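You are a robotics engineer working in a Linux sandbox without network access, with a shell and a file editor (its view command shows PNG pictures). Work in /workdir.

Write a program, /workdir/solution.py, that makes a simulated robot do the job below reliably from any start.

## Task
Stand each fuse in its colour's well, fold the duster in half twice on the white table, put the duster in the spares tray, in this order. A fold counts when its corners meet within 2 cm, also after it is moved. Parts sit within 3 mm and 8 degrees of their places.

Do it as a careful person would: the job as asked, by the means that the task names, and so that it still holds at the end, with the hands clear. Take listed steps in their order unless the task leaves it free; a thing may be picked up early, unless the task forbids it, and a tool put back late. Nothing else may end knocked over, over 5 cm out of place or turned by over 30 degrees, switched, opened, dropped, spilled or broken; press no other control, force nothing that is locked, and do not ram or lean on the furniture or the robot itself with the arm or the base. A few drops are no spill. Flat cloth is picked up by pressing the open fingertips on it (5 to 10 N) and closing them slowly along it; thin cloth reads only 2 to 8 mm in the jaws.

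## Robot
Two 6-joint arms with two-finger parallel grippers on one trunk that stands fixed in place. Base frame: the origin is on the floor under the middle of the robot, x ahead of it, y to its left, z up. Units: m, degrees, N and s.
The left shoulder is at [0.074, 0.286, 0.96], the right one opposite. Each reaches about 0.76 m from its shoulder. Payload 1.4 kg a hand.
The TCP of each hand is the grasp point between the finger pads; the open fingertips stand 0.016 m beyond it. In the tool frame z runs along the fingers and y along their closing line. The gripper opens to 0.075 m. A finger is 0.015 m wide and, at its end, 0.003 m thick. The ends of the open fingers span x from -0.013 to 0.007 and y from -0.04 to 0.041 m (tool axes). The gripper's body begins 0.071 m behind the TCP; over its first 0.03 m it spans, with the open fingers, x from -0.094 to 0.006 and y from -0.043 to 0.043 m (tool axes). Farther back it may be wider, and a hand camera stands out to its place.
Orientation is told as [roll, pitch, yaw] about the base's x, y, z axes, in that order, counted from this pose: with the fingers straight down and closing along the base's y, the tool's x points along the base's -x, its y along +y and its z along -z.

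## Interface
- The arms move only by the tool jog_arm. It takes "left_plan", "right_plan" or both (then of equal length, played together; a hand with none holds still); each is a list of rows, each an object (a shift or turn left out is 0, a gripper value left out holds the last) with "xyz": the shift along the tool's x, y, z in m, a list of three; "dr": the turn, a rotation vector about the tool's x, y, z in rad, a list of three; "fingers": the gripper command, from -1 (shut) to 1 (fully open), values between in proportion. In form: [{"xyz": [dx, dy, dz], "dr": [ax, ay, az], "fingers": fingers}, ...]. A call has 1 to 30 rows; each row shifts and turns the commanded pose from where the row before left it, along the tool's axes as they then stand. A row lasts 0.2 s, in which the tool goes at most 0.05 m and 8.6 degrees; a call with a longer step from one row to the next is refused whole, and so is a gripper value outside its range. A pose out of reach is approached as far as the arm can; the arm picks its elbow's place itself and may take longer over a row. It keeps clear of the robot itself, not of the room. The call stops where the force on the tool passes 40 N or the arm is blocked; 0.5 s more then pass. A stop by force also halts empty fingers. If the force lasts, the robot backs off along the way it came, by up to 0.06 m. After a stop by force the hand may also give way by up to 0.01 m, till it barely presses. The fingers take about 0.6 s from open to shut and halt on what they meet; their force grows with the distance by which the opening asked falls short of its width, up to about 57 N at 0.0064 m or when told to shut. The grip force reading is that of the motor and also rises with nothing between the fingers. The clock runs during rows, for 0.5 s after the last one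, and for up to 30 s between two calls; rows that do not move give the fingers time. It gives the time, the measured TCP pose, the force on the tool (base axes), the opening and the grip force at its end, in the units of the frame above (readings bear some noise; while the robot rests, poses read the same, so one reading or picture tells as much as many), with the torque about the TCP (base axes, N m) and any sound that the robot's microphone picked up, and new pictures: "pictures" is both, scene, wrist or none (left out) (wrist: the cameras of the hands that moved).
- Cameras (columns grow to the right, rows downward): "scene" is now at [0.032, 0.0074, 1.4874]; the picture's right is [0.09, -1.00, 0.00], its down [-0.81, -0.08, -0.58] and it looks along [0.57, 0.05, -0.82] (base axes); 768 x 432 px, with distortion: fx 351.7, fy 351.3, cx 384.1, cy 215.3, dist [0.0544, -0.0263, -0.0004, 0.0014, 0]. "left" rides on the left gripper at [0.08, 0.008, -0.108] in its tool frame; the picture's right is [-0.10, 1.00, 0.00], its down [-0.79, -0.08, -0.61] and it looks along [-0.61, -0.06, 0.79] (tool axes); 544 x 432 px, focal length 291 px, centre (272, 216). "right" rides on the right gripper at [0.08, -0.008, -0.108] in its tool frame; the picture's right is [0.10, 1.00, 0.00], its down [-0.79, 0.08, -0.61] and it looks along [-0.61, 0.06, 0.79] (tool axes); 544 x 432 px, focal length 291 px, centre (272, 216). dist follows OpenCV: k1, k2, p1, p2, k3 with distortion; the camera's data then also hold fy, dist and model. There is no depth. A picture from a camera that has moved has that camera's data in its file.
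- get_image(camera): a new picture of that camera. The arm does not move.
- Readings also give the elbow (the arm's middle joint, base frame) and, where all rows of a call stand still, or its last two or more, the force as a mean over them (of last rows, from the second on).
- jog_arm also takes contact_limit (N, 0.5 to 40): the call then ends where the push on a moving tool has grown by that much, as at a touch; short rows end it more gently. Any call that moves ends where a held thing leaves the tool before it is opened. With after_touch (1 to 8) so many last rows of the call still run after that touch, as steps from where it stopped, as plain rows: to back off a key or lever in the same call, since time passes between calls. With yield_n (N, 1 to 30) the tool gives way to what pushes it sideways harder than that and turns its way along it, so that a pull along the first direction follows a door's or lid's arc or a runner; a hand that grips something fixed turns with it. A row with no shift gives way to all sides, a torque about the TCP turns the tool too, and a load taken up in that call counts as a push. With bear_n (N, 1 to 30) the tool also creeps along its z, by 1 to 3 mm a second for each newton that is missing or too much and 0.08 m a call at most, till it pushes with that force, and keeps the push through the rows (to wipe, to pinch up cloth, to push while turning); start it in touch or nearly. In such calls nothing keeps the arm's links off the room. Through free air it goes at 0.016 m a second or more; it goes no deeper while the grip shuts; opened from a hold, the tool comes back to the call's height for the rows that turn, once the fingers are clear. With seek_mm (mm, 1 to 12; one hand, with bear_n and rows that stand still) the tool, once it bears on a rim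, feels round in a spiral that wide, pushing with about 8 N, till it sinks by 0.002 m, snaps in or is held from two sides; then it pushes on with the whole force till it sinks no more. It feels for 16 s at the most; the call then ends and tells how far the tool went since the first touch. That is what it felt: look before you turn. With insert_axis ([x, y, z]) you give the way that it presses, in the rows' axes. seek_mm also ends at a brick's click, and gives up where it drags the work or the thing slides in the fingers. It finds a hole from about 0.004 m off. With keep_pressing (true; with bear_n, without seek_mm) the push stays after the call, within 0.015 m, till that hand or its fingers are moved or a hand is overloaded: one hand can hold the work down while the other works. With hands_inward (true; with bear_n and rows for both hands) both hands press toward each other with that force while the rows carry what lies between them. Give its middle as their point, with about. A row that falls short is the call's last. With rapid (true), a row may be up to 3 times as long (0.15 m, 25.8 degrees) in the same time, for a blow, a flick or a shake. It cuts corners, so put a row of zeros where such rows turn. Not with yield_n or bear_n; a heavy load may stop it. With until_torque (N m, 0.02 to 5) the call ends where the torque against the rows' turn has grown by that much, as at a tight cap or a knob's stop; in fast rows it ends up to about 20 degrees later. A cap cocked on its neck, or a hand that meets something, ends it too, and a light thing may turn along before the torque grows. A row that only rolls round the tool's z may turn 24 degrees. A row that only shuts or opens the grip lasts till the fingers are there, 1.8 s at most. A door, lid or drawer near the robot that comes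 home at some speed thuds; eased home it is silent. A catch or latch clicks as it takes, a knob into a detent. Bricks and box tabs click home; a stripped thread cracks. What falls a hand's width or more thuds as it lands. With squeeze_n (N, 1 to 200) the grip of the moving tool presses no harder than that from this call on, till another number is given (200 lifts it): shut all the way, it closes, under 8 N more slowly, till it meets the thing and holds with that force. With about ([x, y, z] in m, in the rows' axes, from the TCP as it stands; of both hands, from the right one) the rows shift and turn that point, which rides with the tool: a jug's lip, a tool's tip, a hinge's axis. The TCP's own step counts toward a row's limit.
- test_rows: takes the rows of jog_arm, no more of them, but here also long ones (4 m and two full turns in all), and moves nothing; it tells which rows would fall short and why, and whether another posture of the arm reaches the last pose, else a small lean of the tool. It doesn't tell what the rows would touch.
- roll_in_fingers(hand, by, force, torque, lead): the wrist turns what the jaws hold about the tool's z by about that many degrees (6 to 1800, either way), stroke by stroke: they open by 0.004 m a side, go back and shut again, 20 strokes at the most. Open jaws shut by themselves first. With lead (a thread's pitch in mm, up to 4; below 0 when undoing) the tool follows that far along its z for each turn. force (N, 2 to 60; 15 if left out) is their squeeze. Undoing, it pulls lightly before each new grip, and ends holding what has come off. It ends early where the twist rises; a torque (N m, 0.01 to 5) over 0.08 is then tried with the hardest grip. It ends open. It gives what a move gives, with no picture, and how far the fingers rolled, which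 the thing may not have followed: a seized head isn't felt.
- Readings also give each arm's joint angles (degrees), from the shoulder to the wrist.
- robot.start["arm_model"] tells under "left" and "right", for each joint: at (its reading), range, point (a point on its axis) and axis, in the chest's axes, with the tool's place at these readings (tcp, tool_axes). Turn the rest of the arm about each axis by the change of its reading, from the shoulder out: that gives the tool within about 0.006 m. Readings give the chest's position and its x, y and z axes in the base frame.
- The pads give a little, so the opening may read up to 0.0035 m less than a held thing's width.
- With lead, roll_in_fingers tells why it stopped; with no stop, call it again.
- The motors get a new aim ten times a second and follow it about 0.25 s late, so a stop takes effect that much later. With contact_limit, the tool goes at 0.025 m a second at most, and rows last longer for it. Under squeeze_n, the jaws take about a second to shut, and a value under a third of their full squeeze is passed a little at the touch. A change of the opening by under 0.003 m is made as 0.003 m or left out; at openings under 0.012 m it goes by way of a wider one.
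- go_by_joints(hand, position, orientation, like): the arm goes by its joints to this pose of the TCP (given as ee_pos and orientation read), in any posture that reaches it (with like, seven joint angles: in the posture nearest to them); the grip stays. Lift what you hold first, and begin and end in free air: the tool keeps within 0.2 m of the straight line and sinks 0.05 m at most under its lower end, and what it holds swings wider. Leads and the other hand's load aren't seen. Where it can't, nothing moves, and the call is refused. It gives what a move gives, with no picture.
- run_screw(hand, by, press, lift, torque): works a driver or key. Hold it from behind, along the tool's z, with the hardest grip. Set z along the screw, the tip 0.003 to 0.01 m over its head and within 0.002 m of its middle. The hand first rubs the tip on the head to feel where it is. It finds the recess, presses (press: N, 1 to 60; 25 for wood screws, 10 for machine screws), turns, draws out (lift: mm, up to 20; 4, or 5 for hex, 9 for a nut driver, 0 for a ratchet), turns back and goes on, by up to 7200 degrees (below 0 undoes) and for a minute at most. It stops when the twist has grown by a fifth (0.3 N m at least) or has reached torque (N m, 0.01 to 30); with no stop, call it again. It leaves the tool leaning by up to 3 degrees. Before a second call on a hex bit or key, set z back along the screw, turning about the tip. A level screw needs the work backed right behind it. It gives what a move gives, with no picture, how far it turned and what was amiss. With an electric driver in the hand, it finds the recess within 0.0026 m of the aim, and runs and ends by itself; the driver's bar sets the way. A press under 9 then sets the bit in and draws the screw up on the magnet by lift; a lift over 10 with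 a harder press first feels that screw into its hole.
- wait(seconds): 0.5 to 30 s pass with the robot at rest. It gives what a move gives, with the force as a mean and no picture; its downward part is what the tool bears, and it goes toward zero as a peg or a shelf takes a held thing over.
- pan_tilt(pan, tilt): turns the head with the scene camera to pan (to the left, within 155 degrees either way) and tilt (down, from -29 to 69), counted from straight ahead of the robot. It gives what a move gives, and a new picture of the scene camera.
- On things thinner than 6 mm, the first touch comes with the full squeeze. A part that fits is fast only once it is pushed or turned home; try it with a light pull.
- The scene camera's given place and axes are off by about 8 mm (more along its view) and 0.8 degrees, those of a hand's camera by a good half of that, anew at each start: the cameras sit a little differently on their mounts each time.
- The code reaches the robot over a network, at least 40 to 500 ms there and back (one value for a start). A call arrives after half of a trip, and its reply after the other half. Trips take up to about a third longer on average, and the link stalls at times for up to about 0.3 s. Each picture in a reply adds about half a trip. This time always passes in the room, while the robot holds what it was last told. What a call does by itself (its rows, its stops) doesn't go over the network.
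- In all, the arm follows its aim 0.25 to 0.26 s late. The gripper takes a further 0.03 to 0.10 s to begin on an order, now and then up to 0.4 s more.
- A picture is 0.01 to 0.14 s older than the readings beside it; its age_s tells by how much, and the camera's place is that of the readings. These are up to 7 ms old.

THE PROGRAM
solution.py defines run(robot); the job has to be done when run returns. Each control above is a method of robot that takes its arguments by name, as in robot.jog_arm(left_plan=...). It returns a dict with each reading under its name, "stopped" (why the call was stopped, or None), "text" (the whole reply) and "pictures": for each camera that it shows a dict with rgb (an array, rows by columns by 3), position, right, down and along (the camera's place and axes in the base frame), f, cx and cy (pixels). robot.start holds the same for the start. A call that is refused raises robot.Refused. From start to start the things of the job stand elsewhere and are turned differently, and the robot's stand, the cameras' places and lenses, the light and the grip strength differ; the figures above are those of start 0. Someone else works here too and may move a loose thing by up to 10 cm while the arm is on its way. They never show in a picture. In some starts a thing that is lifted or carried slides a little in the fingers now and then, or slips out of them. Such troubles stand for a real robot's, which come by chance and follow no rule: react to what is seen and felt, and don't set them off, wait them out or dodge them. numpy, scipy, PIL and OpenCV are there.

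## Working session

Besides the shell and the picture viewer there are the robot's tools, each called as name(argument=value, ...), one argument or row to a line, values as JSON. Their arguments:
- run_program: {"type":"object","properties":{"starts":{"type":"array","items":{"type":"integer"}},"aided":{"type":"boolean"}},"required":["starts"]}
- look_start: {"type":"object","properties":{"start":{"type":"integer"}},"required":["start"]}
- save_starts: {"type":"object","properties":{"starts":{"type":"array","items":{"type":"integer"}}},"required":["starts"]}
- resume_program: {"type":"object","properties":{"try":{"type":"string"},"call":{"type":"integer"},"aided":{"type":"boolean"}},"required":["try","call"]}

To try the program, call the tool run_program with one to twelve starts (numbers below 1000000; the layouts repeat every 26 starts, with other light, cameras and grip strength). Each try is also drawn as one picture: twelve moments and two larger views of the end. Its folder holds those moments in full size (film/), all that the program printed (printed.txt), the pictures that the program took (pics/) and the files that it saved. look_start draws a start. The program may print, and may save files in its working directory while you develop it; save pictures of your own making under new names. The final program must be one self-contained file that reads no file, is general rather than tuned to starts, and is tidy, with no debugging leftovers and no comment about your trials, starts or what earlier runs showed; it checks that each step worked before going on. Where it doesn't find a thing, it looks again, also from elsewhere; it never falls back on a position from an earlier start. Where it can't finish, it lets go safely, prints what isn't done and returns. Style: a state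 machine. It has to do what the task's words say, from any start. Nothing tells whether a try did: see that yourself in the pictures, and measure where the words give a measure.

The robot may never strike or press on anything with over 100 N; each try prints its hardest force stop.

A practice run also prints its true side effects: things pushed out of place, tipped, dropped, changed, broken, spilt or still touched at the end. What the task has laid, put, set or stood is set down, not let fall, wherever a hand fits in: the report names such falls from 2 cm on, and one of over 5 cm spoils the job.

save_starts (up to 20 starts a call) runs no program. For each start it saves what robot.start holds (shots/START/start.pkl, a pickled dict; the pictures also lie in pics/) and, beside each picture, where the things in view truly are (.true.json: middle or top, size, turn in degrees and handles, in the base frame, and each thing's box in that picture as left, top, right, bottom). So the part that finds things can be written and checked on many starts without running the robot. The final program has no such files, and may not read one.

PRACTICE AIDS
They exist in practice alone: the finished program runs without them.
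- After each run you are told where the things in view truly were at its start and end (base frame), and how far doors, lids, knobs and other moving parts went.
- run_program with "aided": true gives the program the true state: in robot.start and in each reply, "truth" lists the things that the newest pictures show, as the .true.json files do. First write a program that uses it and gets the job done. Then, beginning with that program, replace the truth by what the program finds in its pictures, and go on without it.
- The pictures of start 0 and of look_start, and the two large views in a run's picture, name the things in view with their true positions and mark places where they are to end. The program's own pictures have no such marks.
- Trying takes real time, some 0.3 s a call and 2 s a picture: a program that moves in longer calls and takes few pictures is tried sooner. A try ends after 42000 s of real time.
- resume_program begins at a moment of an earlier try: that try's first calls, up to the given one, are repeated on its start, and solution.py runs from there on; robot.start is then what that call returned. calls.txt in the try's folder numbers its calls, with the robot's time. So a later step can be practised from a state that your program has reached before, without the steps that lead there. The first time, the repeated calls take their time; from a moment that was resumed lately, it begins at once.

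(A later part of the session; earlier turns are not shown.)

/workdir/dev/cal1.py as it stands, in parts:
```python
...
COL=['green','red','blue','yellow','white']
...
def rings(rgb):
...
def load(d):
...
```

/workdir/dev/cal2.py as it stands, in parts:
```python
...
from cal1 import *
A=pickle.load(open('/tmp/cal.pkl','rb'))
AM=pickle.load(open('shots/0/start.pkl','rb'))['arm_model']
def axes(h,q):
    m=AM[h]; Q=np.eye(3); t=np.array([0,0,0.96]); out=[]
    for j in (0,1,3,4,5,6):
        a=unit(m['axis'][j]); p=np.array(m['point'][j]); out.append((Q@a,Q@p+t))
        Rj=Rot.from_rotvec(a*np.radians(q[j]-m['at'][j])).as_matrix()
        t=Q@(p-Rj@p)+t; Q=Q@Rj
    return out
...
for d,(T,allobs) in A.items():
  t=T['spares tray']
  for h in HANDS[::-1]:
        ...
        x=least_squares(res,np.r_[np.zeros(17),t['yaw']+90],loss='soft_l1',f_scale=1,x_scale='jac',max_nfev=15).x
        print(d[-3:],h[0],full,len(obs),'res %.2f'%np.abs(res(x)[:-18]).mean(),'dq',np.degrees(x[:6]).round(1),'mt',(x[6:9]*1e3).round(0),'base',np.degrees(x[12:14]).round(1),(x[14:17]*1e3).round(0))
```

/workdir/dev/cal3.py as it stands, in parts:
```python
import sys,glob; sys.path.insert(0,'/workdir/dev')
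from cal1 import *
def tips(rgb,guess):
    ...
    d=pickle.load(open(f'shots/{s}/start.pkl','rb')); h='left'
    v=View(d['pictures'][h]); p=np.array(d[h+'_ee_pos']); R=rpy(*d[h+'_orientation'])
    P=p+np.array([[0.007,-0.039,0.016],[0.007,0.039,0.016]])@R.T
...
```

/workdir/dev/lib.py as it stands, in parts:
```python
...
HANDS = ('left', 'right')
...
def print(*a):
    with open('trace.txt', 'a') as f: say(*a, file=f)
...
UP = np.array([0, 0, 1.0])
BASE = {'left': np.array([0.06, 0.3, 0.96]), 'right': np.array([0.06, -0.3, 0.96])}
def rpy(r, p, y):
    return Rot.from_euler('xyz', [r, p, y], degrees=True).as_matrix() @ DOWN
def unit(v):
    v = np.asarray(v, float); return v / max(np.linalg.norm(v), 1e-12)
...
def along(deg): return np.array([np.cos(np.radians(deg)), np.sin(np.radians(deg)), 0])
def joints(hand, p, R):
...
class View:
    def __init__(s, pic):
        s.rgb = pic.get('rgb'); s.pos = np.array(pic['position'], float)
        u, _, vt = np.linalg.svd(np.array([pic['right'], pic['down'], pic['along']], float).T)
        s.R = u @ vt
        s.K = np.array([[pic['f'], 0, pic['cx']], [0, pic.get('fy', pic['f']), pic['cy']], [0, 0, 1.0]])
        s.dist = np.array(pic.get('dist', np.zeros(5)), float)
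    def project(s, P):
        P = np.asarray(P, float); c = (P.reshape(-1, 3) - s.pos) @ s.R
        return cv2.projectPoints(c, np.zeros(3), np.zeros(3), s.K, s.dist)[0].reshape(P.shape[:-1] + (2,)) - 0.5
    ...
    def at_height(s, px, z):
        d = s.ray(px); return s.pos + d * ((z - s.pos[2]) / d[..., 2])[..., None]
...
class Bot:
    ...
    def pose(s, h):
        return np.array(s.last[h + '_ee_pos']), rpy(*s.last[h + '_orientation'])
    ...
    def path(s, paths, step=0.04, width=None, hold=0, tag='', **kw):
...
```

View /tmp/a.png

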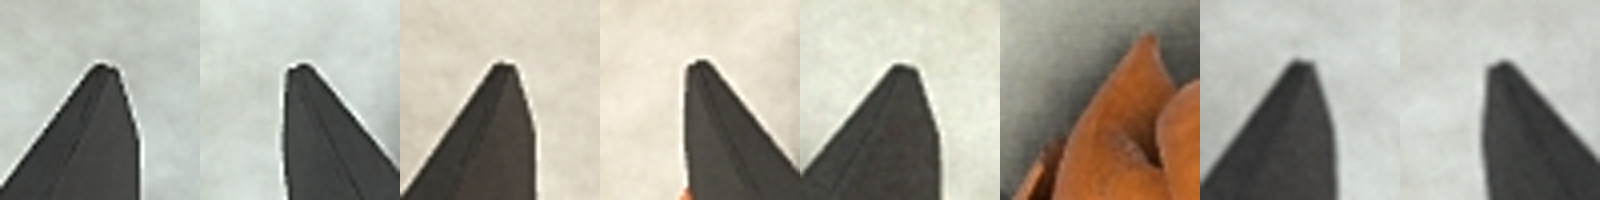

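```bash
cd /workdir; cat > dev/cal4.py <<'EOF'
import sys,glob; sys.path.insert(0,'/workdir/dev')
from cal3 import *
from scipy.sparse import lil_matrix
A=pickle.load(open('/tmp/cal.pkl','rb'))
def levers(hand,p,R):
    q=np.radians(joints(hand,p,R)); out=along(np.degrees(q[0])); side=np.cross(UP,out)
    sh=BASE[hand]+0.02*out; el=sh+0.264*(np.sin(q[1])*out+np.cos(q[1])*UP)
    w=p+R@[-0.044,0,-0.167]; link=unit(R[:,2]-side*(R[:,2]@side)); wr=w-0.0735*link
    ax=np.array([UP,side,side,side,np.cross(link,side),R[:,2]]); pts=np.array([BASE[hand],sh,el,wr,w,w])
    hand_c=w+0.06*R[:,2]
    masses=[(el,0.9,2),(wr,0.7,3),(hand_c,0.9,6)]
    tau=np.array([sum(m*np.cross(c-pts[j],-UP)@ax[j] for c,m,n in masses if j<n) for j in range(6)])
    return ax,pts,tau
S=[]
for d,(T,allobs) in A.items():
  for h in HANDS:
    obs=[o for o in allobs if o['h']==h]
    mx=np.max([o['v'].rgb for o in obs],0)
    o=obs[0]; p=np.array(o['r'][h+'_ee_pos']); R=rpy(*o['r'][h+'_orientation'])
    tp=tips(mx,o['v'].project(p+np.array([[0.007,-0.039,0.016],[0.007,0.039,0.016]])@R.T))
    obs=[o for o in obs if len(o['R'])>=2]
    for o in obs:
        o['p']=np.array(o['r'][h+'_ee_pos']); o['Rt']=rpy(*o['r'][h+'_orientation']); o['lv']=levers(h,o['p'],o['Rt'])
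        o['E']=np.vstack([eo[::8] for c,(eo,ei) in o['R'].items()]); o['k']=np.concatenate([[2-COL.index(c)]*len(eo[::8]) for c,(eo,ei) in o['R'].items()])
    S.append((d,h,T,obs,tp))
def mounted(o,x):
    v=View.__new__(View); v.__dict__.update(o['v'].__dict__)
    v.pos=v.pos+o['Rt']@x[6:9]; v.R=Rot.from_rotvec(o['Rt']@x[9:12]).as_matrix()@v.R; return v
def cam(o,x,g):
    v=mounted(o,x); ax,pts,tau=o['lv']; dq=x[:6]+np.r_[0,g[3:7],0]*tau+np.r_[0,g[7:10],0,0]
    w=dq@ax+np.r_[x[12:14],0]; dp=dq@np.cross(ax,o['p']-pts)+x[14:17]+np.cross(np.r_[x[12:14],0],o['p']-pts[0])
    Q=Rot.from_rotvec(w).as_matrix(); v.pos=o['p']+dp+Q@(v.pos-o['p']); v.R=Q@v.R; return v
PRI=np.r_[0.012,0.012,0.012,0.03,0.03,0.035,[0.004]*3,[0.006]*3,0.002,0.002,[0.001]*3]
def res1(s,x,g):
    d,h,T,obs,tp=s; t=T['spares tray']; out=[]; phi=x[17]
    for o in obs:
        v=cam(o,x,g); C=np.array(t['centre'])-0.1272*along(phi)+0.051*o['k'][:,None]*along(phi+90)
        out.append((np.linalg.norm((v.at_height(o['E'],0.7622)-C)[:,:2],axis=1)-0.0211)*700)
        for c,(P,q) in o['D'].items(): out.append((v.at_height(q,0.798)-P)[:2]*1000)
    o=obs[0]; out.append(3*(mounted(o,x).project(o['p']+np.array([[g[0],-0.0375-g[1],g[2]],[g[0],0.0375+g[1],g[2]]])@o['Rt'].T)-tp).ravel())
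    out.append(x[:17]/PRI); out.append([(phi-t['yaw']-90)/0.3])
    return np.concatenate(out)
for mode in (0,1,2):
    GP=np.r_[0.004,0.002,0.0005,[0.05 if mode else 1e-6]*4,[0.02 if mode==2 else 1e-6]*3]; G0=np.r_[0.006,0.002,0.016,np.zeros(7)]
    def res(X): return np.concatenate([res1(s,X[10+18*k:28+18*k],X[:10]) for k,s in enumerate(S)]+[(X[:10]-G0)/GP])
    X=np.concatenate([G0]+[np.r_[np.zeros(17),s[2]['spares tray']['yaw']+90] for s in S])
    for it in range(8):
        r=res(X); J=np.zeros((len(r),len(X))); a=0
        for j in range(10): Y=X.copy(); Y[j]+=1e-6; J[:,j]=(res(Y)-r)/1e-6
        for k,s in enumerate(S):
            x=X[10+18*k:28+18*k]; r0=res1(s,x,X[:10])
            for j in range(18): y=x.copy(); y[j]+=1e-6; J[a:a+len(r0),10+18*k+j]=(res1(s,y,X[:10])-r0)/1e-6
            a+=len(r0)
        w=(1+(r/1.5)**2)**-0.25; X-=np.linalg.lstsq(J*w[:,None],r*w,rcond=None)[0]
    print('mode',mode,'cost',(np.sqrt(1+(res(X)/1.5)**2)-1).sum().round(0),'apex',(X[:3]*1000).round(1),'sag',X[3:7].round(3),'bias',np.degrees(X[7:10]).round(2))
    if mode==1:
      for k,s in enumerate(S):
        x=X[10+18*k:28+18*k]; r=res1(s,x,X[:10])
        print('  ',s[0][-3:],s[1][0],'res %.2f'%np.abs(r[:-22]).mean(),'tip',(r[-22:-18]/3).round(1),'dq',np.degrees(x[:6]).round(1),'mt',(x[6:9]*1e3).round(0),np.degrees(x[9:12]).round(1))
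EOF
time python3 dev/cal4.py
```

```text
mode 0 cost 564.0 apex [ 4.6  2.6 15.8] sag [ 0.  0.  0. -0.] bias [ 0.  0. -0.]
mode 1 cost 529.0 apex [ 4.6  2.3 15.8] sag [ 0.018  0.022  0.034 -0.024] bias [-0.  0. -0.]
   rt1 l res 0.60 tip [-0.  -0.1  0.   0.2] dq [-0.3 -1.1  0.4 -2.6 -0.1 -1.1] mt [ 4.  1. -8.] [0.3 0.2 0.5]
   rt1 r res 0.31 tip [ 0.  -0.2 -0.   0.2] dq [-0.5 -1.   0.4 -1.1  1.8 -1.6] mt [-0.  3.  2.] [ 0.3 -0.   0.5]
   t10 l res 0.45 tip [ 0.2 -0.  -0.1  0.1] dq [-0.1 -1.   0.4 -2.6 -1.1 -2.1] mt [-6.  1.  3.] [ 0.5 -0.3  0.2]
   t10 r res 0.37 tip [ 0.1 -0.2 -0.1  0.1] dq [ 0.4 -1.2  1.4 -1.7 -1.8 -0.2] mt [ 5.  0. -1.] [0.2 0.  0.4]
   t13 l res 0.42 tip [-0.8  0.   0.5  0.1] dq [ 0.6 -0.1 -0.4  0.9 -0.8 -0.3] mt [ 1. -3.  4.] [0.2 0.8 0.1]
   t13 r res 0.76 tip [-0.1 -0.2 -0.5  0.1] dq [ 0.  -1.   0.7 -1.8 -0.7  3.7] mt [ 2. -7. -3.] [-0.2 -0.2 -0.1]
   t20 l res 0.57 tip [ 0.2  0.  -0.2  0.2] dq [ 0.2 -0.7  0.1 -1.2 -0.8 -1. ] mt [ 7. -2. -8.] [0.1 0.5 0.2]
   t20 r res 0.37 tip [ 0.2  0.1  0.1 -0. ] dq [-0.1 -1.1  1.   0.4  0.1  2.2] mt [ -4.   3. -10.] [ 0.1 -0.3  0.4]
   rt4 l res 0.49 tip [-0.1 -0.1  0.1  0.1] dq [-0.6 -0.9  0.5 -1.9  0.8 -3.2] mt [ 1. -4.  2.] [ 0.1 -0.3  0.6]
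   rt4 r res 0.30 tip [-0.  -0.2  0.1 -0.2] dq [-0.7 -1.2  0.8 -0.8  1.7  0.4] mt [ 4.  4. -5.] [0.3 0.3 0.1]
   rt7 l res 0.37 tip [-0.1 -0.  -0.1  0.1] dq [-0.4 -0.2 -0.9 -0.3  1.5 -2. ] mt [ 4. -1. -3.] [ 0.5 -0.2 -0.2]
   rt7 r res 0.34 tip [-0.  -0.1 -0.1 -0.1] dq [-0.4 -1.1  1.1  1.3  0.7  1.2] mt [-2. -0.  4.] [ 0.2  0.6 -0.1]
mode 2 cost 516.0 apex [ 4.5  2.2 15.9] sag [0.032 0.006 0.052 0.002] bias [-2.25  1.76 -1.22]
real	0m11.316s
user	0m14.576s
sys	0m0.188s
```

```bash
cd /workdir; mkdir -p src; cat > src/a_geom.py <<'EOF'
"""Stand the fuses in their wells, fold the duster twice and lay it in the spares tray.

The job is a state machine (class Job, at the end). Both arms and all three cameras are first
calibrated against the coloured rings of the wells, so that everything afterwards is measured
and commanded in one frame, which is the base frame as far as it can be told.
"""
import copy
import itertools

import cv2
import numpy as np
from scipy import ndimage
from scipy.optimize import least_squares, minimize
from scipy.spatial.transform import Rotation

HANDS = ('left', 'right')
COLOURS = ('green', 'red', 'blue', 'yellow', 'white')
UP = np.array([0.0, 0.0, 1.0])

# The robot (m).
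ARM_BASE = {'left': np.array([0.06, 0.3, 0.96]), 'right': np.array([0.06, -0.3, 0.96])}
SHOULDER_OFFSET, UPPER_ARM, FOREARM, WRIST_LINK = 0.02, 0.264, 0.2523, 0.0735
ELBOW_STRAIGHT = 13.76                        # the elbow's reading when the arm is straight
WRIST_IN_TOOL = np.array([-0.044, 0.0, -0.167])
CAMERA_IN_TOOL = np.array([0.08, 0.0, -0.108])
FINGER_END = 0.016                            # from the TCP to the fingertips
FINGER_APEX = np.array([0.0046, 0.0023, 0.0158])  # the tip that the hand camera sees, jaws shut
FULL_OPENING = 0.075
STAND_FRONT, STAND_TOP = 0.175, 0.92          # the plate that carries the arms

# The things (m).
FUSE_RADIUS, FUSE_LENGTH, FUSE_DOT, FUSE_CAP = 0.011, 0.058, 0.0047, 0.012
RING_RADIUS, WELL_RADIUS, WELL_PITCH = 0.0211, 0.012, 0.051
WELL_TOP, WELL_FLOOR = 0.0222, 0.004          # over the table
TRAY_FRONT, TRAY_BACK, TRAY_HALF_WIDTH, TRAY_HEIGHT = -0.033, 0.287, 0.128, 0.03  # from the wells
TRAY_BAY = 0.158                              # from the wells to the middle of the duster's bay


class Trouble(Exception):
    """A step that cannot be finished."""


# ---------------------------------------------------------------------------------- geometry

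def unit(v):
    v = np.asarray(v, float)
    return v / max(np.linalg.norm(v), 1e-12)


def flat(v):
    return np.asarray(v, float) * [1, 1, 0]


def gap(a, b):
    """The level distance between two points."""
    return float(np.linalg.norm(flat(a) - flat(b)))


def at_level(p, z):
    return np.array([p[0], p[1], z])


def toward(degrees):
    return np.array([np.cos(np.radians(degrees)), np.sin(np.radians(degrees)), 0.0])


def heading(v):
    return float(np.degrees(np.arctan2(v[1], v[0])))


def wrapped(degrees, period=360):
    return (degrees + period / 2) % period - period / 2


def turn(vector):
    return Rotation.from_rotvec(vector).as_matrix()


def turn_between(start, end):
    """The rotation vector, in base axes, that takes one set of axes to another."""
    return Rotation.from_matrix(end @ start.T).as_rotvec()


def axes_of(roll, pitch, yaw):
    return Rotation.from_euler('xyz', [roll, pitch, yaw], degrees=True).as_matrix() * [-1, 1, -1]


def tool(yaw, lean=0.0, bearing=None):
    """Tool axes, fingers down and turned by yaw, then leaned to point toward the bearing."""
    bearing = yaw if bearing is None else bearing
    return turn(-np.radians(lean) * toward(bearing + 90)) @ axes_of(0, 0, yaw)


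def posture(hand, position, axes):
    """Joint angles (degrees), joint axes and points on them for a TCP pose."""
    wrist = position + axes @ WRIST_IN_TOOL
    out = unit(flat(wrist - ARM_BASE[hand]))
    side = np.cross(UP, out)
    link = unit(axes[:, 2] - side * (axes[:, 2] @ side))
    shoulder = ARM_BASE[hand] + SHOULDER_OFFSET * out
    knuckle = wrist - WRIST_LINK * link
    span = knuckle - shoulder
    cosine = (span @ span - UPPER_ARM ** 2 - FOREARM ** 2) / (2 * UPPER_ARM * FOREARM)
    bend = np.arccos(np.clip(cosine, -1, 1))
    lift = np.arctan2(span @ out, span[2]) - np.arctan2(FOREARM * np.sin(bend),
                                                       UPPER_ARM + FOREARM * np.cos(bend))
    elbow = shoulder + UPPER_ARM * (np.sin(lift) * out + np.cos(lift) * UP)
    pitch = np.arctan2(link @ out, link[2]) % (2 * np.pi) - lift - bend
    across = np.cross(side, link)
    roll = np.arctan2(np.cross(across, axes[:, 0]) @ axes[:, 2], across @ axes[:, 0])
    angles = np.degrees([np.arctan2(out[1], out[0]), lift, bend, pitch,
                         np.arcsin(axes[:, 2] @ side), roll])
    angles[2:4] += [ELBOW_STRAIGHT, -ELBOW_STRAIGHT]
    return (angles, np.array([UP, side, side, side, -across, axes[:, 2]]),
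            np.array([ARM_BASE[hand], shoulder, elbow, knuckle, wrist, wrist]))


def reachable(hand, position, axes, elbow=38):
    """Whether the arm takes this pose with its joints off their ends, and clear of its stand."""
    q = posture(hand, position, axes)[0]
    if not (q[1] < 110 and elbow < q[2] < 166 and abs(q[3]) < 83 and abs(q[4]) < 75
            and abs(q[5]) < 112):
        return False
    body = [CAMERA_IN_TOOL] + [[x, y, -0.085] for x in (-0.075, -0.01) for y in (-0.04, 0.04)]
    points = position + np.array(body) @ axes.T
    return bool(np.all((points[:, 0] > STAND_FRONT + 0.03) | (points[:, 2] > STAND_TOP + 0.03)))


def least_lean(hand, position, yaw, bearing=None, first=0, last=80):
    """The most upright tool axes with which the hand gets there, or None."""
    for lean in range(first, last + 1, 2):
        if reachable(hand, position, tool(yaw, lean, bearing)):
            return tool(yaw, lean, bearing)
    return None


class View:
    """A picture with its camera's pose and lens."""

    def __init__(self, picture):
        self.rgb = picture['rgb']
        self.position = np.array(picture['position'], float)
        u, _, vt = np.linalg.svd(np.array([picture[k] for k in ('right', 'down', 'along')]).T)
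        self.axes = u @ vt
        self.focal = np.array([picture['f'], picture.get('fy', picture['f'])])
        self.centre = np.array([picture['cx'], picture['cy']]) - 0.5
        self.dist = np.array(picture.get('dist', np.zeros(5)), float)

    def moved(self, shift, rotation, pivot=None):
        pivot = self.position if pivot is None else pivot
        other, matrix = copy.copy(self), turn(rotation)
        other.position = pivot + shift + matrix @ (self.position - pivot)
        other.axes = matrix @ self.axes
        return other

    def distorted(self, n):
        k1, k2, p1, p2, k3 = self.dist
        x, y = n[..., 0], n[..., 1]
        r2 = np.minimum(x * x + y * y, 2.0)
        gain = 1 + r2 * (k1 + r2 * (k2 + r2 * k3))
        return np.stack([x * gain + 2 * p1 * x * y + p2 * (r2 + 2 * x * x),
                         y * gain + 2 * p2 * x * y + p1 * (r2 + 2 * y * y)], -1)

    def project(self, points):
        local = (np.asarray(points) - self.position) @ self.axes
        n = local[..., :2] / np.maximum(local[..., 2:], 1e-3)
        return (self.distorted(n) if self.dist.any() else n) * self.focal + self.centre

    def rays(self, pixels):
        n = seen = (np.asarray(pixels, float) - self.centre) / self.focal
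        for _ in range(5 if self.dist.any() else 0):
            n = n + seen - self.distorted(n)
        return np.concatenate([n, np.ones_like(n[..., :1])], -1) @ self.axes.T

    def on_level(self, pixels, z):
        rays = self.rays(pixels)
        return self.position + rays * (z - self.position[2]) / np.minimum(rays[..., 2:], -1e-3)

    def shows(self, points, margin=0):
        pixels, size = self.project(points), np.array(self.rgb.shape[1::-1])
        return np.all((pixels >= margin) & (pixels <= size - 1 - margin), -1)

    def sample(self, points, image=None):
        """The picture's values (or those of an image of its size) at some points in space."""
        pixels = self.project(points).astype(np.float32)
        grid = pixels.reshape(1, -1, 2) if pixels.ndim < 3 else pixels
        values = cv2.remap(self.rgb if image is None else image, grid, None, cv2.INTER_LINEAR,
                           borderMode=cv2.BORDER_REPLICATE)
        return values.reshape(pixels.shape[:-1] + values.shape[2:])


class Plan:
    """A level grid of points, onto which pictures are laid to be seen from straight above."""

    def __init__(self, middle, half, cell):
        self.cell, self.origin = cell, np.asarray(middle, float) - [half, half, 0]
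        steps = np.arange(int(round(2 * half / cell)) + 1)
        self.points = self.point(np.stack(np.meshgrid(steps, steps), -1))

    def point(self, cells):
        cells = np.asarray(cells, float)
        return self.origin + self.cell * np.concatenate([cells, 0 * cells[..., :1]], -1)

    def cells(self, points):
        return (np.asarray(points) - self.origin)[..., :2] / self.cell


class Tray:
    """The spares tray, placed by its middle well; its depth runs away from the wells."""

    def __init__(self, origin, yaw, order):
        self.origin, self.yaw, self.order = np.asarray(origin, float), float(yaw), list(order)
        self.table = self.origin[2] - WELL_TOP

    def point(self, depth, left, height=0.0):
        return (self.origin + depth * toward(self.yaw) + left * toward(self.yaw + 90)
                + (height - WELL_TOP) * UP)

    def local(self, points):
        offset = np.asarray(points) - self.origin
        return offset @ toward(self.yaw), offset @ toward(self.yaw + 90)

    def well(self, colour):
        return self.point(0, WELL_PITCH * (2 - self.order.index(colour)), WELL_TOP)

    def clearance(self, points):
        """How far points lie outside the tray's outline (below zero: inside)."""
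        depth, left = self.local(points)
        return np.maximum(np.maximum(TRAY_FRONT - depth, depth - TRAY_BACK),
                          np.abs(left) - TRAY_HALF_WIDTH)


EOF
cat > src/b_vision.py <<'EOF'
# ---------------------------------------------------------------------------- rings and fuses

def colour_name(rgb):
    """The name of a ring's or fuse's colour; None for dark things and the duster's orange."""
    hue, saturation, value = cv2.cvtColor(np.float32([[rgb]]), cv2.COLOR_RGB2HSV)[0, 0]
    if saturation < 0.27:
        return 'white' if value > 125 else None
    if value < 55 or 14 < hue < 36:
        return None
    return ('red' if hue < 15 or hue > 320 else 'yellow' if hue < 80
            else 'green' if hue < 180 else 'blue')


def find_rings(view):
    """The empty wells' rings that are wholly in view: {colour: (outer edge, hole's edge)}."""
    zoom = 3
    value = cv2.resize(view.rgb.max(2), None, fx=zoom, fy=zoom, interpolation=cv2.INTER_CUBIC)
    found = {}
    for level in (125, 150, 105, 175, 85):
        outlines, tree = cv2.findContours((value > level).astype(np.uint8), cv2.RETR_CCOMP,
                                          cv2.CHAIN_APPROX_NONE)
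        for hole, (_, _, _, parent) in zip(outlines, tree[0] if outlines else ()):
            if parent < 0 or len(hole) < 30:
                continue
            rim = outlines[parent]
            if not 0.15 < cv2.contourArea(hole) / cv2.contourArea(rim) < 0.48:
                continue
            (middle, size, _), hole_middle = cv2.fitEllipse(rim), cv2.fitEllipse(hole)[0]
            if (abs(np.pi * size[0] * size[1] / 4 / cv2.contourArea(rim) - 1) > 0.012
                    or np.hypot(*np.subtract(middle, hole_middle)) > 0.1 * size[0]):
                continue
            rim, hole = (edge[np.linspace(0, len(edge), 20, False).astype(int), 0].astype(float)
                         for edge in (rim, hole))
            rim, hole = (rim - 1) / zoom, (hole - 1) / zoom
            band = np.round(rim + 0.22 * (rim.mean(0) - rim)).astype(int)
            colour = colour_name(np.median(view.rgb[band[:, 1], band[:, 0]], 0))
            if colour:
                found.setdefault(colour, (rim, hole))
    return found


def tray_from_rings(view, rings):
    """A first placing of the tray from a view of all five rings, or None."""
    if len(rings) < len(COLOURS):
        return None
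    rays = {c: view.on_level(rim.mean(0), view.position[2] - 1) - view.position
            for c, (rim, _) in rings.items()}
    order = sorted(rays, key=lambda c: -rays[c][1])
    row = np.array([rays[c] for c in order])
    step = np.polyfit(np.arange(2, -3, -1), row, 1)[0]
    if np.abs(np.diff(row, axis=0) + step).max() > 0.2 * np.linalg.norm(step):
        return None
    origin = view.position + row.mean(0) * WELL_PITCH / np.linalg.norm(step)
    return Tray(origin, heading(step) - 90, order)


def ring_misfit(view, rings, tray):
    """How far, in pixels, the edges seen lie from the rings of this tray."""
    misfit = [np.zeros(0)]
    for colour, edges in rings.items():
        well = tray.well(colour)
        scale = view.focal[0] / np.linalg.norm(well - view.position)
        for edge, radius in zip(edges, (RING_RADIUS, WELL_RADIUS)):
            misfit.append(scale * (np.linalg.norm(view.on_level(edge, well[2]) - well, axis=1)
                                   - radius))
    return np.concatenate(misfit)


def fingertip_pixels(rgb, expected):
    """The pixels of the two dark fingertips against a light ground, or None."""
    value, zoom, tips = rgb.max(2).astype(np.float32), 4, []
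    for left, top in np.round(expected).astype(int) - 30:
        patch = cv2.resize(value[top:top + 75, left:left + 60], None, fx=zoom, fy=zoom,
                           interpolation=cv2.INTER_CUBIC)
        dark, light = np.percentile(patch, [3, 70])
        labels = ndimage.label(patch < (dark + light) / 2)[0]
        if light < 1.5 * dark or not labels[-1].any():
            return None
        rows, columns = np.nonzero(labels == np.bincount(labels[-1][labels[-1] > 0]).argmax())
        end = columns[rows < rows.min() + 2 * zoom]
        if rows.min() == 0 or np.ptp(end) > 12 * zoom:
            return None
        tips.append([left + (end.mean() - 1.5) / zoom, top + (rows.min() - 2) / zoom])
    return np.array(tips)


def edge_field(image, soft=0.025):
    """Edges as complex numbers: the length (up to 1) tells how plain, half the angle the normal."""
    logs = cv2.GaussianBlur(np.log(image.astype(np.float32) + 20), (0, 0), 0.7)
    slope = (cv2.Scharr(logs, -1, 1, 0) + 1j * cv2.Scharr(logs, -1, 0, 1)) / 32
    field = (slope ** 2).mean(2)
    return np.dstack([field.real, field.imag]) / (np.abs(field) + soft ** 2)[..., None]


def edge_support(view, field, points, tangents):
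    """For each point of a model's outline, how well the picture has an edge along it (-1 to 1)."""
    run = view.project(points + 1e-3 * tangents) - view.project(points)
    angle = 2 * np.arctan2(run[..., 1], run[..., 0])
    seen = view.sample(points, field)
    return -(seen[..., 0] * np.cos(angle) + seen[..., 1] * np.sin(angle)) * view.shows(points)


def circle(radius, count=36):
    """Points round a level circle about the origin, and their tangents."""
    spokes = np.array([toward(a) for a in np.linspace(0, 360, count, False)])
    return radius * spokes, np.cross(UP, spokes)


def standing_fuses(view, middle, half):
    """The upright fuses whose tops lie round about middle: a list of (score, colour, top)."""
    plan = Plan(middle, half, 0.001)
    field = edge_field(view.sample(plan.points)) * view.shows(plan.points)[..., None]
    reach = np.arange(-14, 15)
    offsets = reach[None] + 1j * reach[:, None]
    score = 0
    for radius, weight in ((FUSE_RADIUS, 0.65), (FUSE_DOT, 0.35)):
        band = np.exp(-0.5 * (np.abs(offsets) - radius / plan.cell) ** 2 / 0.7 ** 2)
        kernel = weight * band / band.sum() * np.exp(2j * np.angle(offsets))
        score = score + sum(cv2.filter2D(field[..., k], -1, part.astype(np.float32))
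                            for k, part in enumerate((kernel.real, kernel.imag)))
    found = []
    for row, column in np.argwhere((score == ndimage.maximum_filter(score, 15)) & (score > 0.3)):
        top = plan.point([column, row])
        dot = np.median(view.sample(top + circle(0.5 * FUSE_DOT, 8)[0]), 0)
        cap = np.median(view.sample(top + circle(0.72 * FUSE_RADIUS, 12)[0]), 0)
        if colour_name(dot) and np.ptp(cap) < 0.25 * cap.max() and cap.max() > 85:
            near = score[max(row - 1, 0):row + 2, max(column - 1, 0):column + 2]
            shift = np.array(ndimage.center_of_mass(near - near.min()))[::-1] - 1
            found.append((score[row, column], colour_name(dot), plan.point([column, row] + shift)))
    return sorted(found, key=lambda f: -f[0])


EOF
cat > dev/t1.py <<'EOF'
import sys; sys.path.insert(0,'/workdir/dev')
import pickle,glob,time
exec(open('/workdir/src/a_geom.py').read()+open('/workdir/src/b_vision.py').read())
ok=0
for s in range(26):
    d=pickle.load(open(f'shots/{s}/start.pkl','rb')); v=View(d['pictures']['scene']); R=find_rings(v); t=tray_from_rings(v,R)
    print(s,len(R),t and (t.origin.round(3).tolist(),round(t.yaw,1)),end=' | ')
print()
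for d in sorted(glob.glob('runs/009*')):
    L=pickle.load(open(d+'/log.pkl','rb')); T={t['name']:t for _,r in L for t in r.get('truth') or []}
    st={c:[] for c in COLOURS}; false=[]; miss=[]
    for i,(tag,r) in enumerate(L):
        for h,p in (r.get('pictures') or {}).items():
            if i==0: continue
            v=View(dict(p,rgb=cv2.imread(f'{d}/p{i:03d}{h[0]}.png')[:,:,::-1].copy()))
            F=standing_fuses(v,[0.38,-0.28,0.798],0.28)
            got=set()
            for sc,c,top in F:
                if gap(top,T[c+' spare fuse']['centre'])<0.035 and c not in got: st[c].append(round(float(sc),2)); got.add(c)
                else: false.append((i,c,round(float(sc),2)))
    print(d); 
    for c in COLOURS: print('   ',c,st[c])
    print('   false',false)
EOF
time python3 dev/t1.py
```

```text
0 5 ([0.49, -0.285, 0.752], 12.4) | 1 3 None | 2 2 None | 3 2 None | 4 1 None | 5 5 ([0.365, -0.367, 0.767], 5.1) | 6 5 ([0.361, -0.365, 0.759], 3.2) | 7 4 None | 8 3 None | 9 5 ([0.381, -0.337, 0.765], 8.5) | 10 4 None | 11 3 None | 12 4 None | 13 2 None | 14 2 None | 15 1 None | 16 4 None | 17 2 None | 18 4 None | 19 2 None | 20 4 None | 21 4 None | 22 1 None | 23 1 None | 24 3 None | 25 3 None | 
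runs/009_start1
    green [0.63, 0.72, 0.86, 0.86, 0.61, 0.43, 0.55, 0.57, 0.31, 0.57]
    red [0.69, 0.42, 0.74, 0.75, 0.63, 0.55, 0.61]
    blue [0.63, 0.68, 0.71, 0.73, 0.7, 0.42]
    yellow [0.39, 0.72, 0.43, 0.66, 0.6, 0.63, 0.74, 0.73, 0.48, 0.69]
    white [0.6, 0.72, 0.34, 0.49, 0.57, 0.33, 0.47, 0.78, 0.74, 0.55, 0.43]
   false [(1, 'white', 0.34), (1, 'white', 0.31), (1, 'white', 0.31), (5, 'blue', 0.41), (6, 'white', 0.38), (6, 'white', 0.3), (7, 'white', 0.33), (7, 'white', 0.33), (9, 'green', 0.43), (9, 'white', 0.32), (9, 'white', 0.3), (11, 'white', 0.36), (11, 'white', 0.31), (12, 'white', 0.31), (15, 'white', 0.3), (16, 'blue', 0.44), (18, 'white', 0.3), (19, 'white', 0.79), (19, 'white', 0.6), (19, 'white', 0.45), (19, 'white', 0.36), (19, 'white', 0.35), (20, 'white', 0.69), (20, 'white', 0.43), (20, 'white', 0.39), (20, 'white', 0.36), (21, 'white', 0.34), (22, 'white', 0.34), (22, 'white', 0.31), (22, 'white', 0.31), (22, 'white', 0.3), (24, 'white', 0.37), (24, 'white', 0.31)]
runs/009_start10
    green [0.64, 0.79, 0.71, 0.68, 0.87, 0.9, 0.78, 0.81, 0.8, 0.71, 0.57, 0.82, 0.59]
    red [0.75, 0.6, 0.76, 0.76, 0.33, 0.74, 0.54, 0.73]
    blue [0.64, 0.59, 0.69, 0.54, 0.6, 0.68]
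    yellow [0.48, 0.67, 0.42, 0.54, 0.66, 0.76, 0.7, 0.71, 0.75, 0.77, 0.73, 0.66, 0.59, 0.64]
    white [0.52, 0.77, 0.65, 0.58, 0.55, 0.59, 0.64, 0.62, 0.75, 0.66, 0.69, 0.63]
   false [(1, 'white', 0.44), (1, 'white', 0.36), (1, 'white', 0.34), (1, 'white', 0.32), (1, 'white', 0.31), (1, 'white', 0.31), (5, 'blue', 0.42), (5, 'white', 0.32), (6, 'blue', 0.41), (6, 'white', 0.36), (7, 'green', 0.46), (7, 'red', 0.37), (8, 'white', 0.36), (9, 'green', 0.39), (9, 'white', 0.34), (9, 'white', 0.33), (10, 'white', 0.37), (11, 'white', 0.33), (11, 'white', 0.31), (12, 'white', 0.36), (12, 'white', 0.33), (12, 'white', 0.33), (13, 'white', 0.31), (14, 'white', 0.31), (15, 'white', 0.31), (16, 'blue', 0.41), (16, 'white', 0.36), (18, 'white', 0.3), (19, 'white', 0.36), (19, 'white', 0.35), (20, 'white', 0.81), (20, 'white', 0.55), (20, 'white', 0.4), (20, 'white', 0.39), (20, 'white', 0.35), (20, 'white', 0.32), (21, 'blue', 0.5), (21, 'yellow', 0.32), (21, 'white', 0.31), (21, 'white', 0.3), (22, 'white', 0.54), (22, 'white', 0.32), (23, 'blue', 0.41), (23, 'white', 0.31), (24, 'white', 0.32), (24, 'white', 0.3)]
runs/009_start13
    green [0.5, 0.64, 0.52, 0.69, 0.87, 0.86, 0.39, 0.65, 0.66]
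    red [0.66, 0.72, 0.7, 0.68, 0.67, 0.82, 0.82, 0.84, 0.65, 0.67]
    blue [0.43, 0.56, 0.61, 0.67, 0.64, 0.65]
    yellow [0.68, 0.68, 0.53, 0.54, 0.86]
    white [0.39, 0.7, 0.45, 0.47, 0.66, 0.34, 0.74, 0.63]
   false [(1, 'white', 0.38), (1, 'white', 0.32), (1, 'white', 0.31), (5, 'blue', 0.46), (5, 'white', 0.31), (6, 'blue', 0.48), (6, 'white', 0.35), (7, 'green', 0.3), (9, 'green', 0.49), (9, 'white', 0.34), (9, 'white', 0.32), (10, 'green', 0.35), (10, 'white', 0.33), (10, 'white', 0.33), (10, 'white', 0.3), (12, 'green', 0.41), (12, 'white', 0.35), (12, 'white', 0.3), (12, 'white', 0.3), (15, 'white', 0.34), (16, 'blue', 0.49), (16, 'white', 0.34), (19, 'green', 0.79), (19, 'blue', 0.77), (19, 'white', 0.51), (19, 'white', 0.35), (20, 'white', 0.71), (20, 'blue', 0.61), (20, 'white', 0.55), (20, 'white', 0.35), (20, 'white', 0.33), (20, 'white', 0.33), (20, 'white', 0.3), (20, 'white', 0.3), (21, 'green', 0.61), (21, 'blue', 0.51), (21, 'white', 0.31), (22, 'white', 0.47), (22, 'white', 0.4), (22, 'white', 0.33), (22, 'white', 0.33), (22, 'white', 0.32), (23, 'green', 0.64), (23, 'white', 0.31), (23, 'white', 0.31), (24, 'white', 0.55), (24, 'white', 0.36)]
runs/009_start20
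    green [0.4, 0.71, 0.35, 0.68, 0.78, 0.49, 0.45, 0.67, 0.46, 0.62]
    red [0.6, 0.6, 0.67, 0.61, 0.66, 0.73, 0.68, 0.83, 0.55]
    blue [0.5, 0.66, 0.64, 0.61, 0.7, 0.4, 0.55]
    yellow [0.73, 0.51, 0.68, 0.7, 0.72, 0.5, 0.81, 0.85, 0.61, 0.68, 0.57]
    white [0.56, 0.85, 0.64, 0.56, 0.58, 0.75, 0.55, 0.81, 0.58, 0.57, 0.67, 0.6, 0.63]
   false [(1, 'white', 0.34), (1, 'white', 0.33), (1, 'yellow', 0.33), (1, 'white', 0.32), (1, 'white', 0.31), (1, 'yellow', 0.31), (5, 'blue', 0.35), (5, 'white', 0.32), (5, 'white', 0.31), (5, 'white', 0.3), (6, 'blue', 0.42), (6, 'white', 0.34), (6, 'white', 0.34), (6, 'white', 0.33), (7, 'red', 0.37), (7, 'white', 0.32), (7, 'white', 0.32), (9, 'green', 0.51), (9, 'white', 0.34), (10, 'white', 0.31), (10, 'green', 0.31), (11, 'blue', 0.44), (11, 'white', 0.37), (11, 'white', 0.32), (12, 'white', 0.36), (12, 'white', 0.3), (16, 'blue', 0.52), (16, 'white', 0.36), (19, 'white', 0.84), (19, 'white', 0.63), (20, 'white', 0.77), (20, 'white', 0.6), (20, 'white', 0.34), (21, 'white', 0.32), (22, 'white', 0.36), (23, 'white', 0.32), (24, 'white', 0.35)]
runs/009_start4
    green [0.53, 0.66, 0.68, 0.67, 0.6, 0.73, 0.35, 0.78, 0.68, 0.47, 0.7, 0.57, 0.83, 0.66, 0.5]
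    red [0.53, 0.71, 0.42, 0.51, 0.53, 0.69, 0.73, 0.73, 0.82]
    blue [0.51, 0.59, 0.56, 0.66, 0.6, 0.65, 0.57, 0.38, 0.36, 0.53]
    yellow [0.72, 0.73, 0.71, 0.73, 0.59, 0.74, 0.63, 0.67]
    white [0.62, 0.88, 0.87, 0.64, 0.3, 0.61, 0.55, 0.81, 0.82, 0.85, 0.36, 0.49, 0.59, 0.49, 0.65]
   false [(1, 'white', 0.39), (1, 'white', 0.33), (1, 'white', 0.33), (1, 'white', 0.31), (5, 'green', 0.34), (7, 'white', 0.37), (7, 'green', 0.34), (7, 'white', 0.3), (8, 'blue', 0.33), (9, 'green', 0.44), (10, 'green', 0.32), (11, 'white', 0.3), (12, 'green', 0.41), (12, 'white', 0.36), (12, 'white', 0.31), (19, 'white', 0.41), (20, 'white', 0.41), (20, 'white', 0.34), (21, 'white', 0.3), (22, 'white', 0.43), (22, 'white', 0.35), (22, 'white', 0.33), (22, 'white', 0.32), (24, 'white', 0.35)]
runs/009_start7
    green [0.55, 0.74, 0.67, 0.66, 0.83, 0.85, 0.76, 0.8, 0.69, 0.59, 0.82, 0.68, 0.71, 0.63]
    red [0.77, 0.72, 0.71, 0.67, 0.57, 0.81, 0.83, 0.74, 0.58, 0.56]
    blue [0.49, 0.47, 0.42, 0.63, 0.48, 0.4, 0.49, 0.41, 0.3, 0.42]
    yellow [0.59, 0.61, 0.69, 0.38, 0.7, 0.46, 0.74, 0.74, 0.72, 0.77]
    white [0.68, 0.86, 0.76, 0.69, 0.68, 0.67, 0.56, 0.8, 0.54, 0.54, 0.64, 0.69]
   false [(1, 'white', 0.39), (1, 'white', 0.35), (1, 'white', 0.34), (1, 'white', 0.32), (1, 'white', 0.32), (1, 'white', 0.31), (5, 'white', 0.36), (6, 'white', 0.32), (7, 'green', 0.43), (9, 'green', 0.49), (9, 'white', 0.36), (9, 'white', 0.34), (10, 'green', 0.34), (10, 'white', 0.33), (11, 'green', 0.36), (12, 'green', 0.38), (12, 'white', 0.36), (12, 'white', 0.35), (13, 'white', 0.34), (14, 'white', 0.32), (16, 'white', 0.4), (18, 'white', 0.37), (19, 'white', 0.35), (20, 'red', 0.49), (21, 'white', 0.34), (22, 'white', 0.51), (22, 'white', 0.31), (23, 'green', 0.31), (24, 'white', 0.39), (24,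 'white', 0.32)]
real	0m13.865s
user	0m13.087s
sys	0m1.013s
```

```bash
cd /workdir; cat > dev/t2.py <<'EOF'
import pickle,glob
exec(open('/workdir/src/a_geom.py').read()+open('/workdir/src/b_vision.py').read())
ims=[]
for d in sorted(glob.glob('runs/009*')):
    L=pickle.load(open(d+'/log.pkl','rb')); T={t['name']:t for _,r in L for t in r.get('truth') or []}
    v=View(dict(L[1][1]['pictures']['scene'],rgb=cv2.imread(f'{d}/p001s.png')[:,:,::-1].copy()))
    R=find_rings(v); print(d,list(R))
    x,y=v.project(T['spares tray']['centre']-0.16*toward(12)).astype(int)
    ims.append(cv2.resize(v.rgb[y-38:y+38,x-68:x+68,::-1],None,fx=4,fy=4,interpolation=cv2.INTER_CUBIC))
cv2.imwrite('/tmp/a.png',np.vstack([np.hstack(ims[:3]),np.hstack(ims[3:])]))
EOF
python3 dev/t2.py
```

```text
runs/009_start1 ['green', 'blue', 'white', 'red', 'yellow']
runs/009_start10 ['green', 'blue', 'yellow', 'white', 'red']
runs/009_start13 ['green', 'red', 'white', 'yellow']
runs/009_start20 ['green', 'blue', 'white', 'red', 'yellow']
runs/009_start4 ['green', 'white', 'red', 'blue', 'yellow']
runs/009_start7 ['green', 'red', 'blue', 'yellow', 'white']
```

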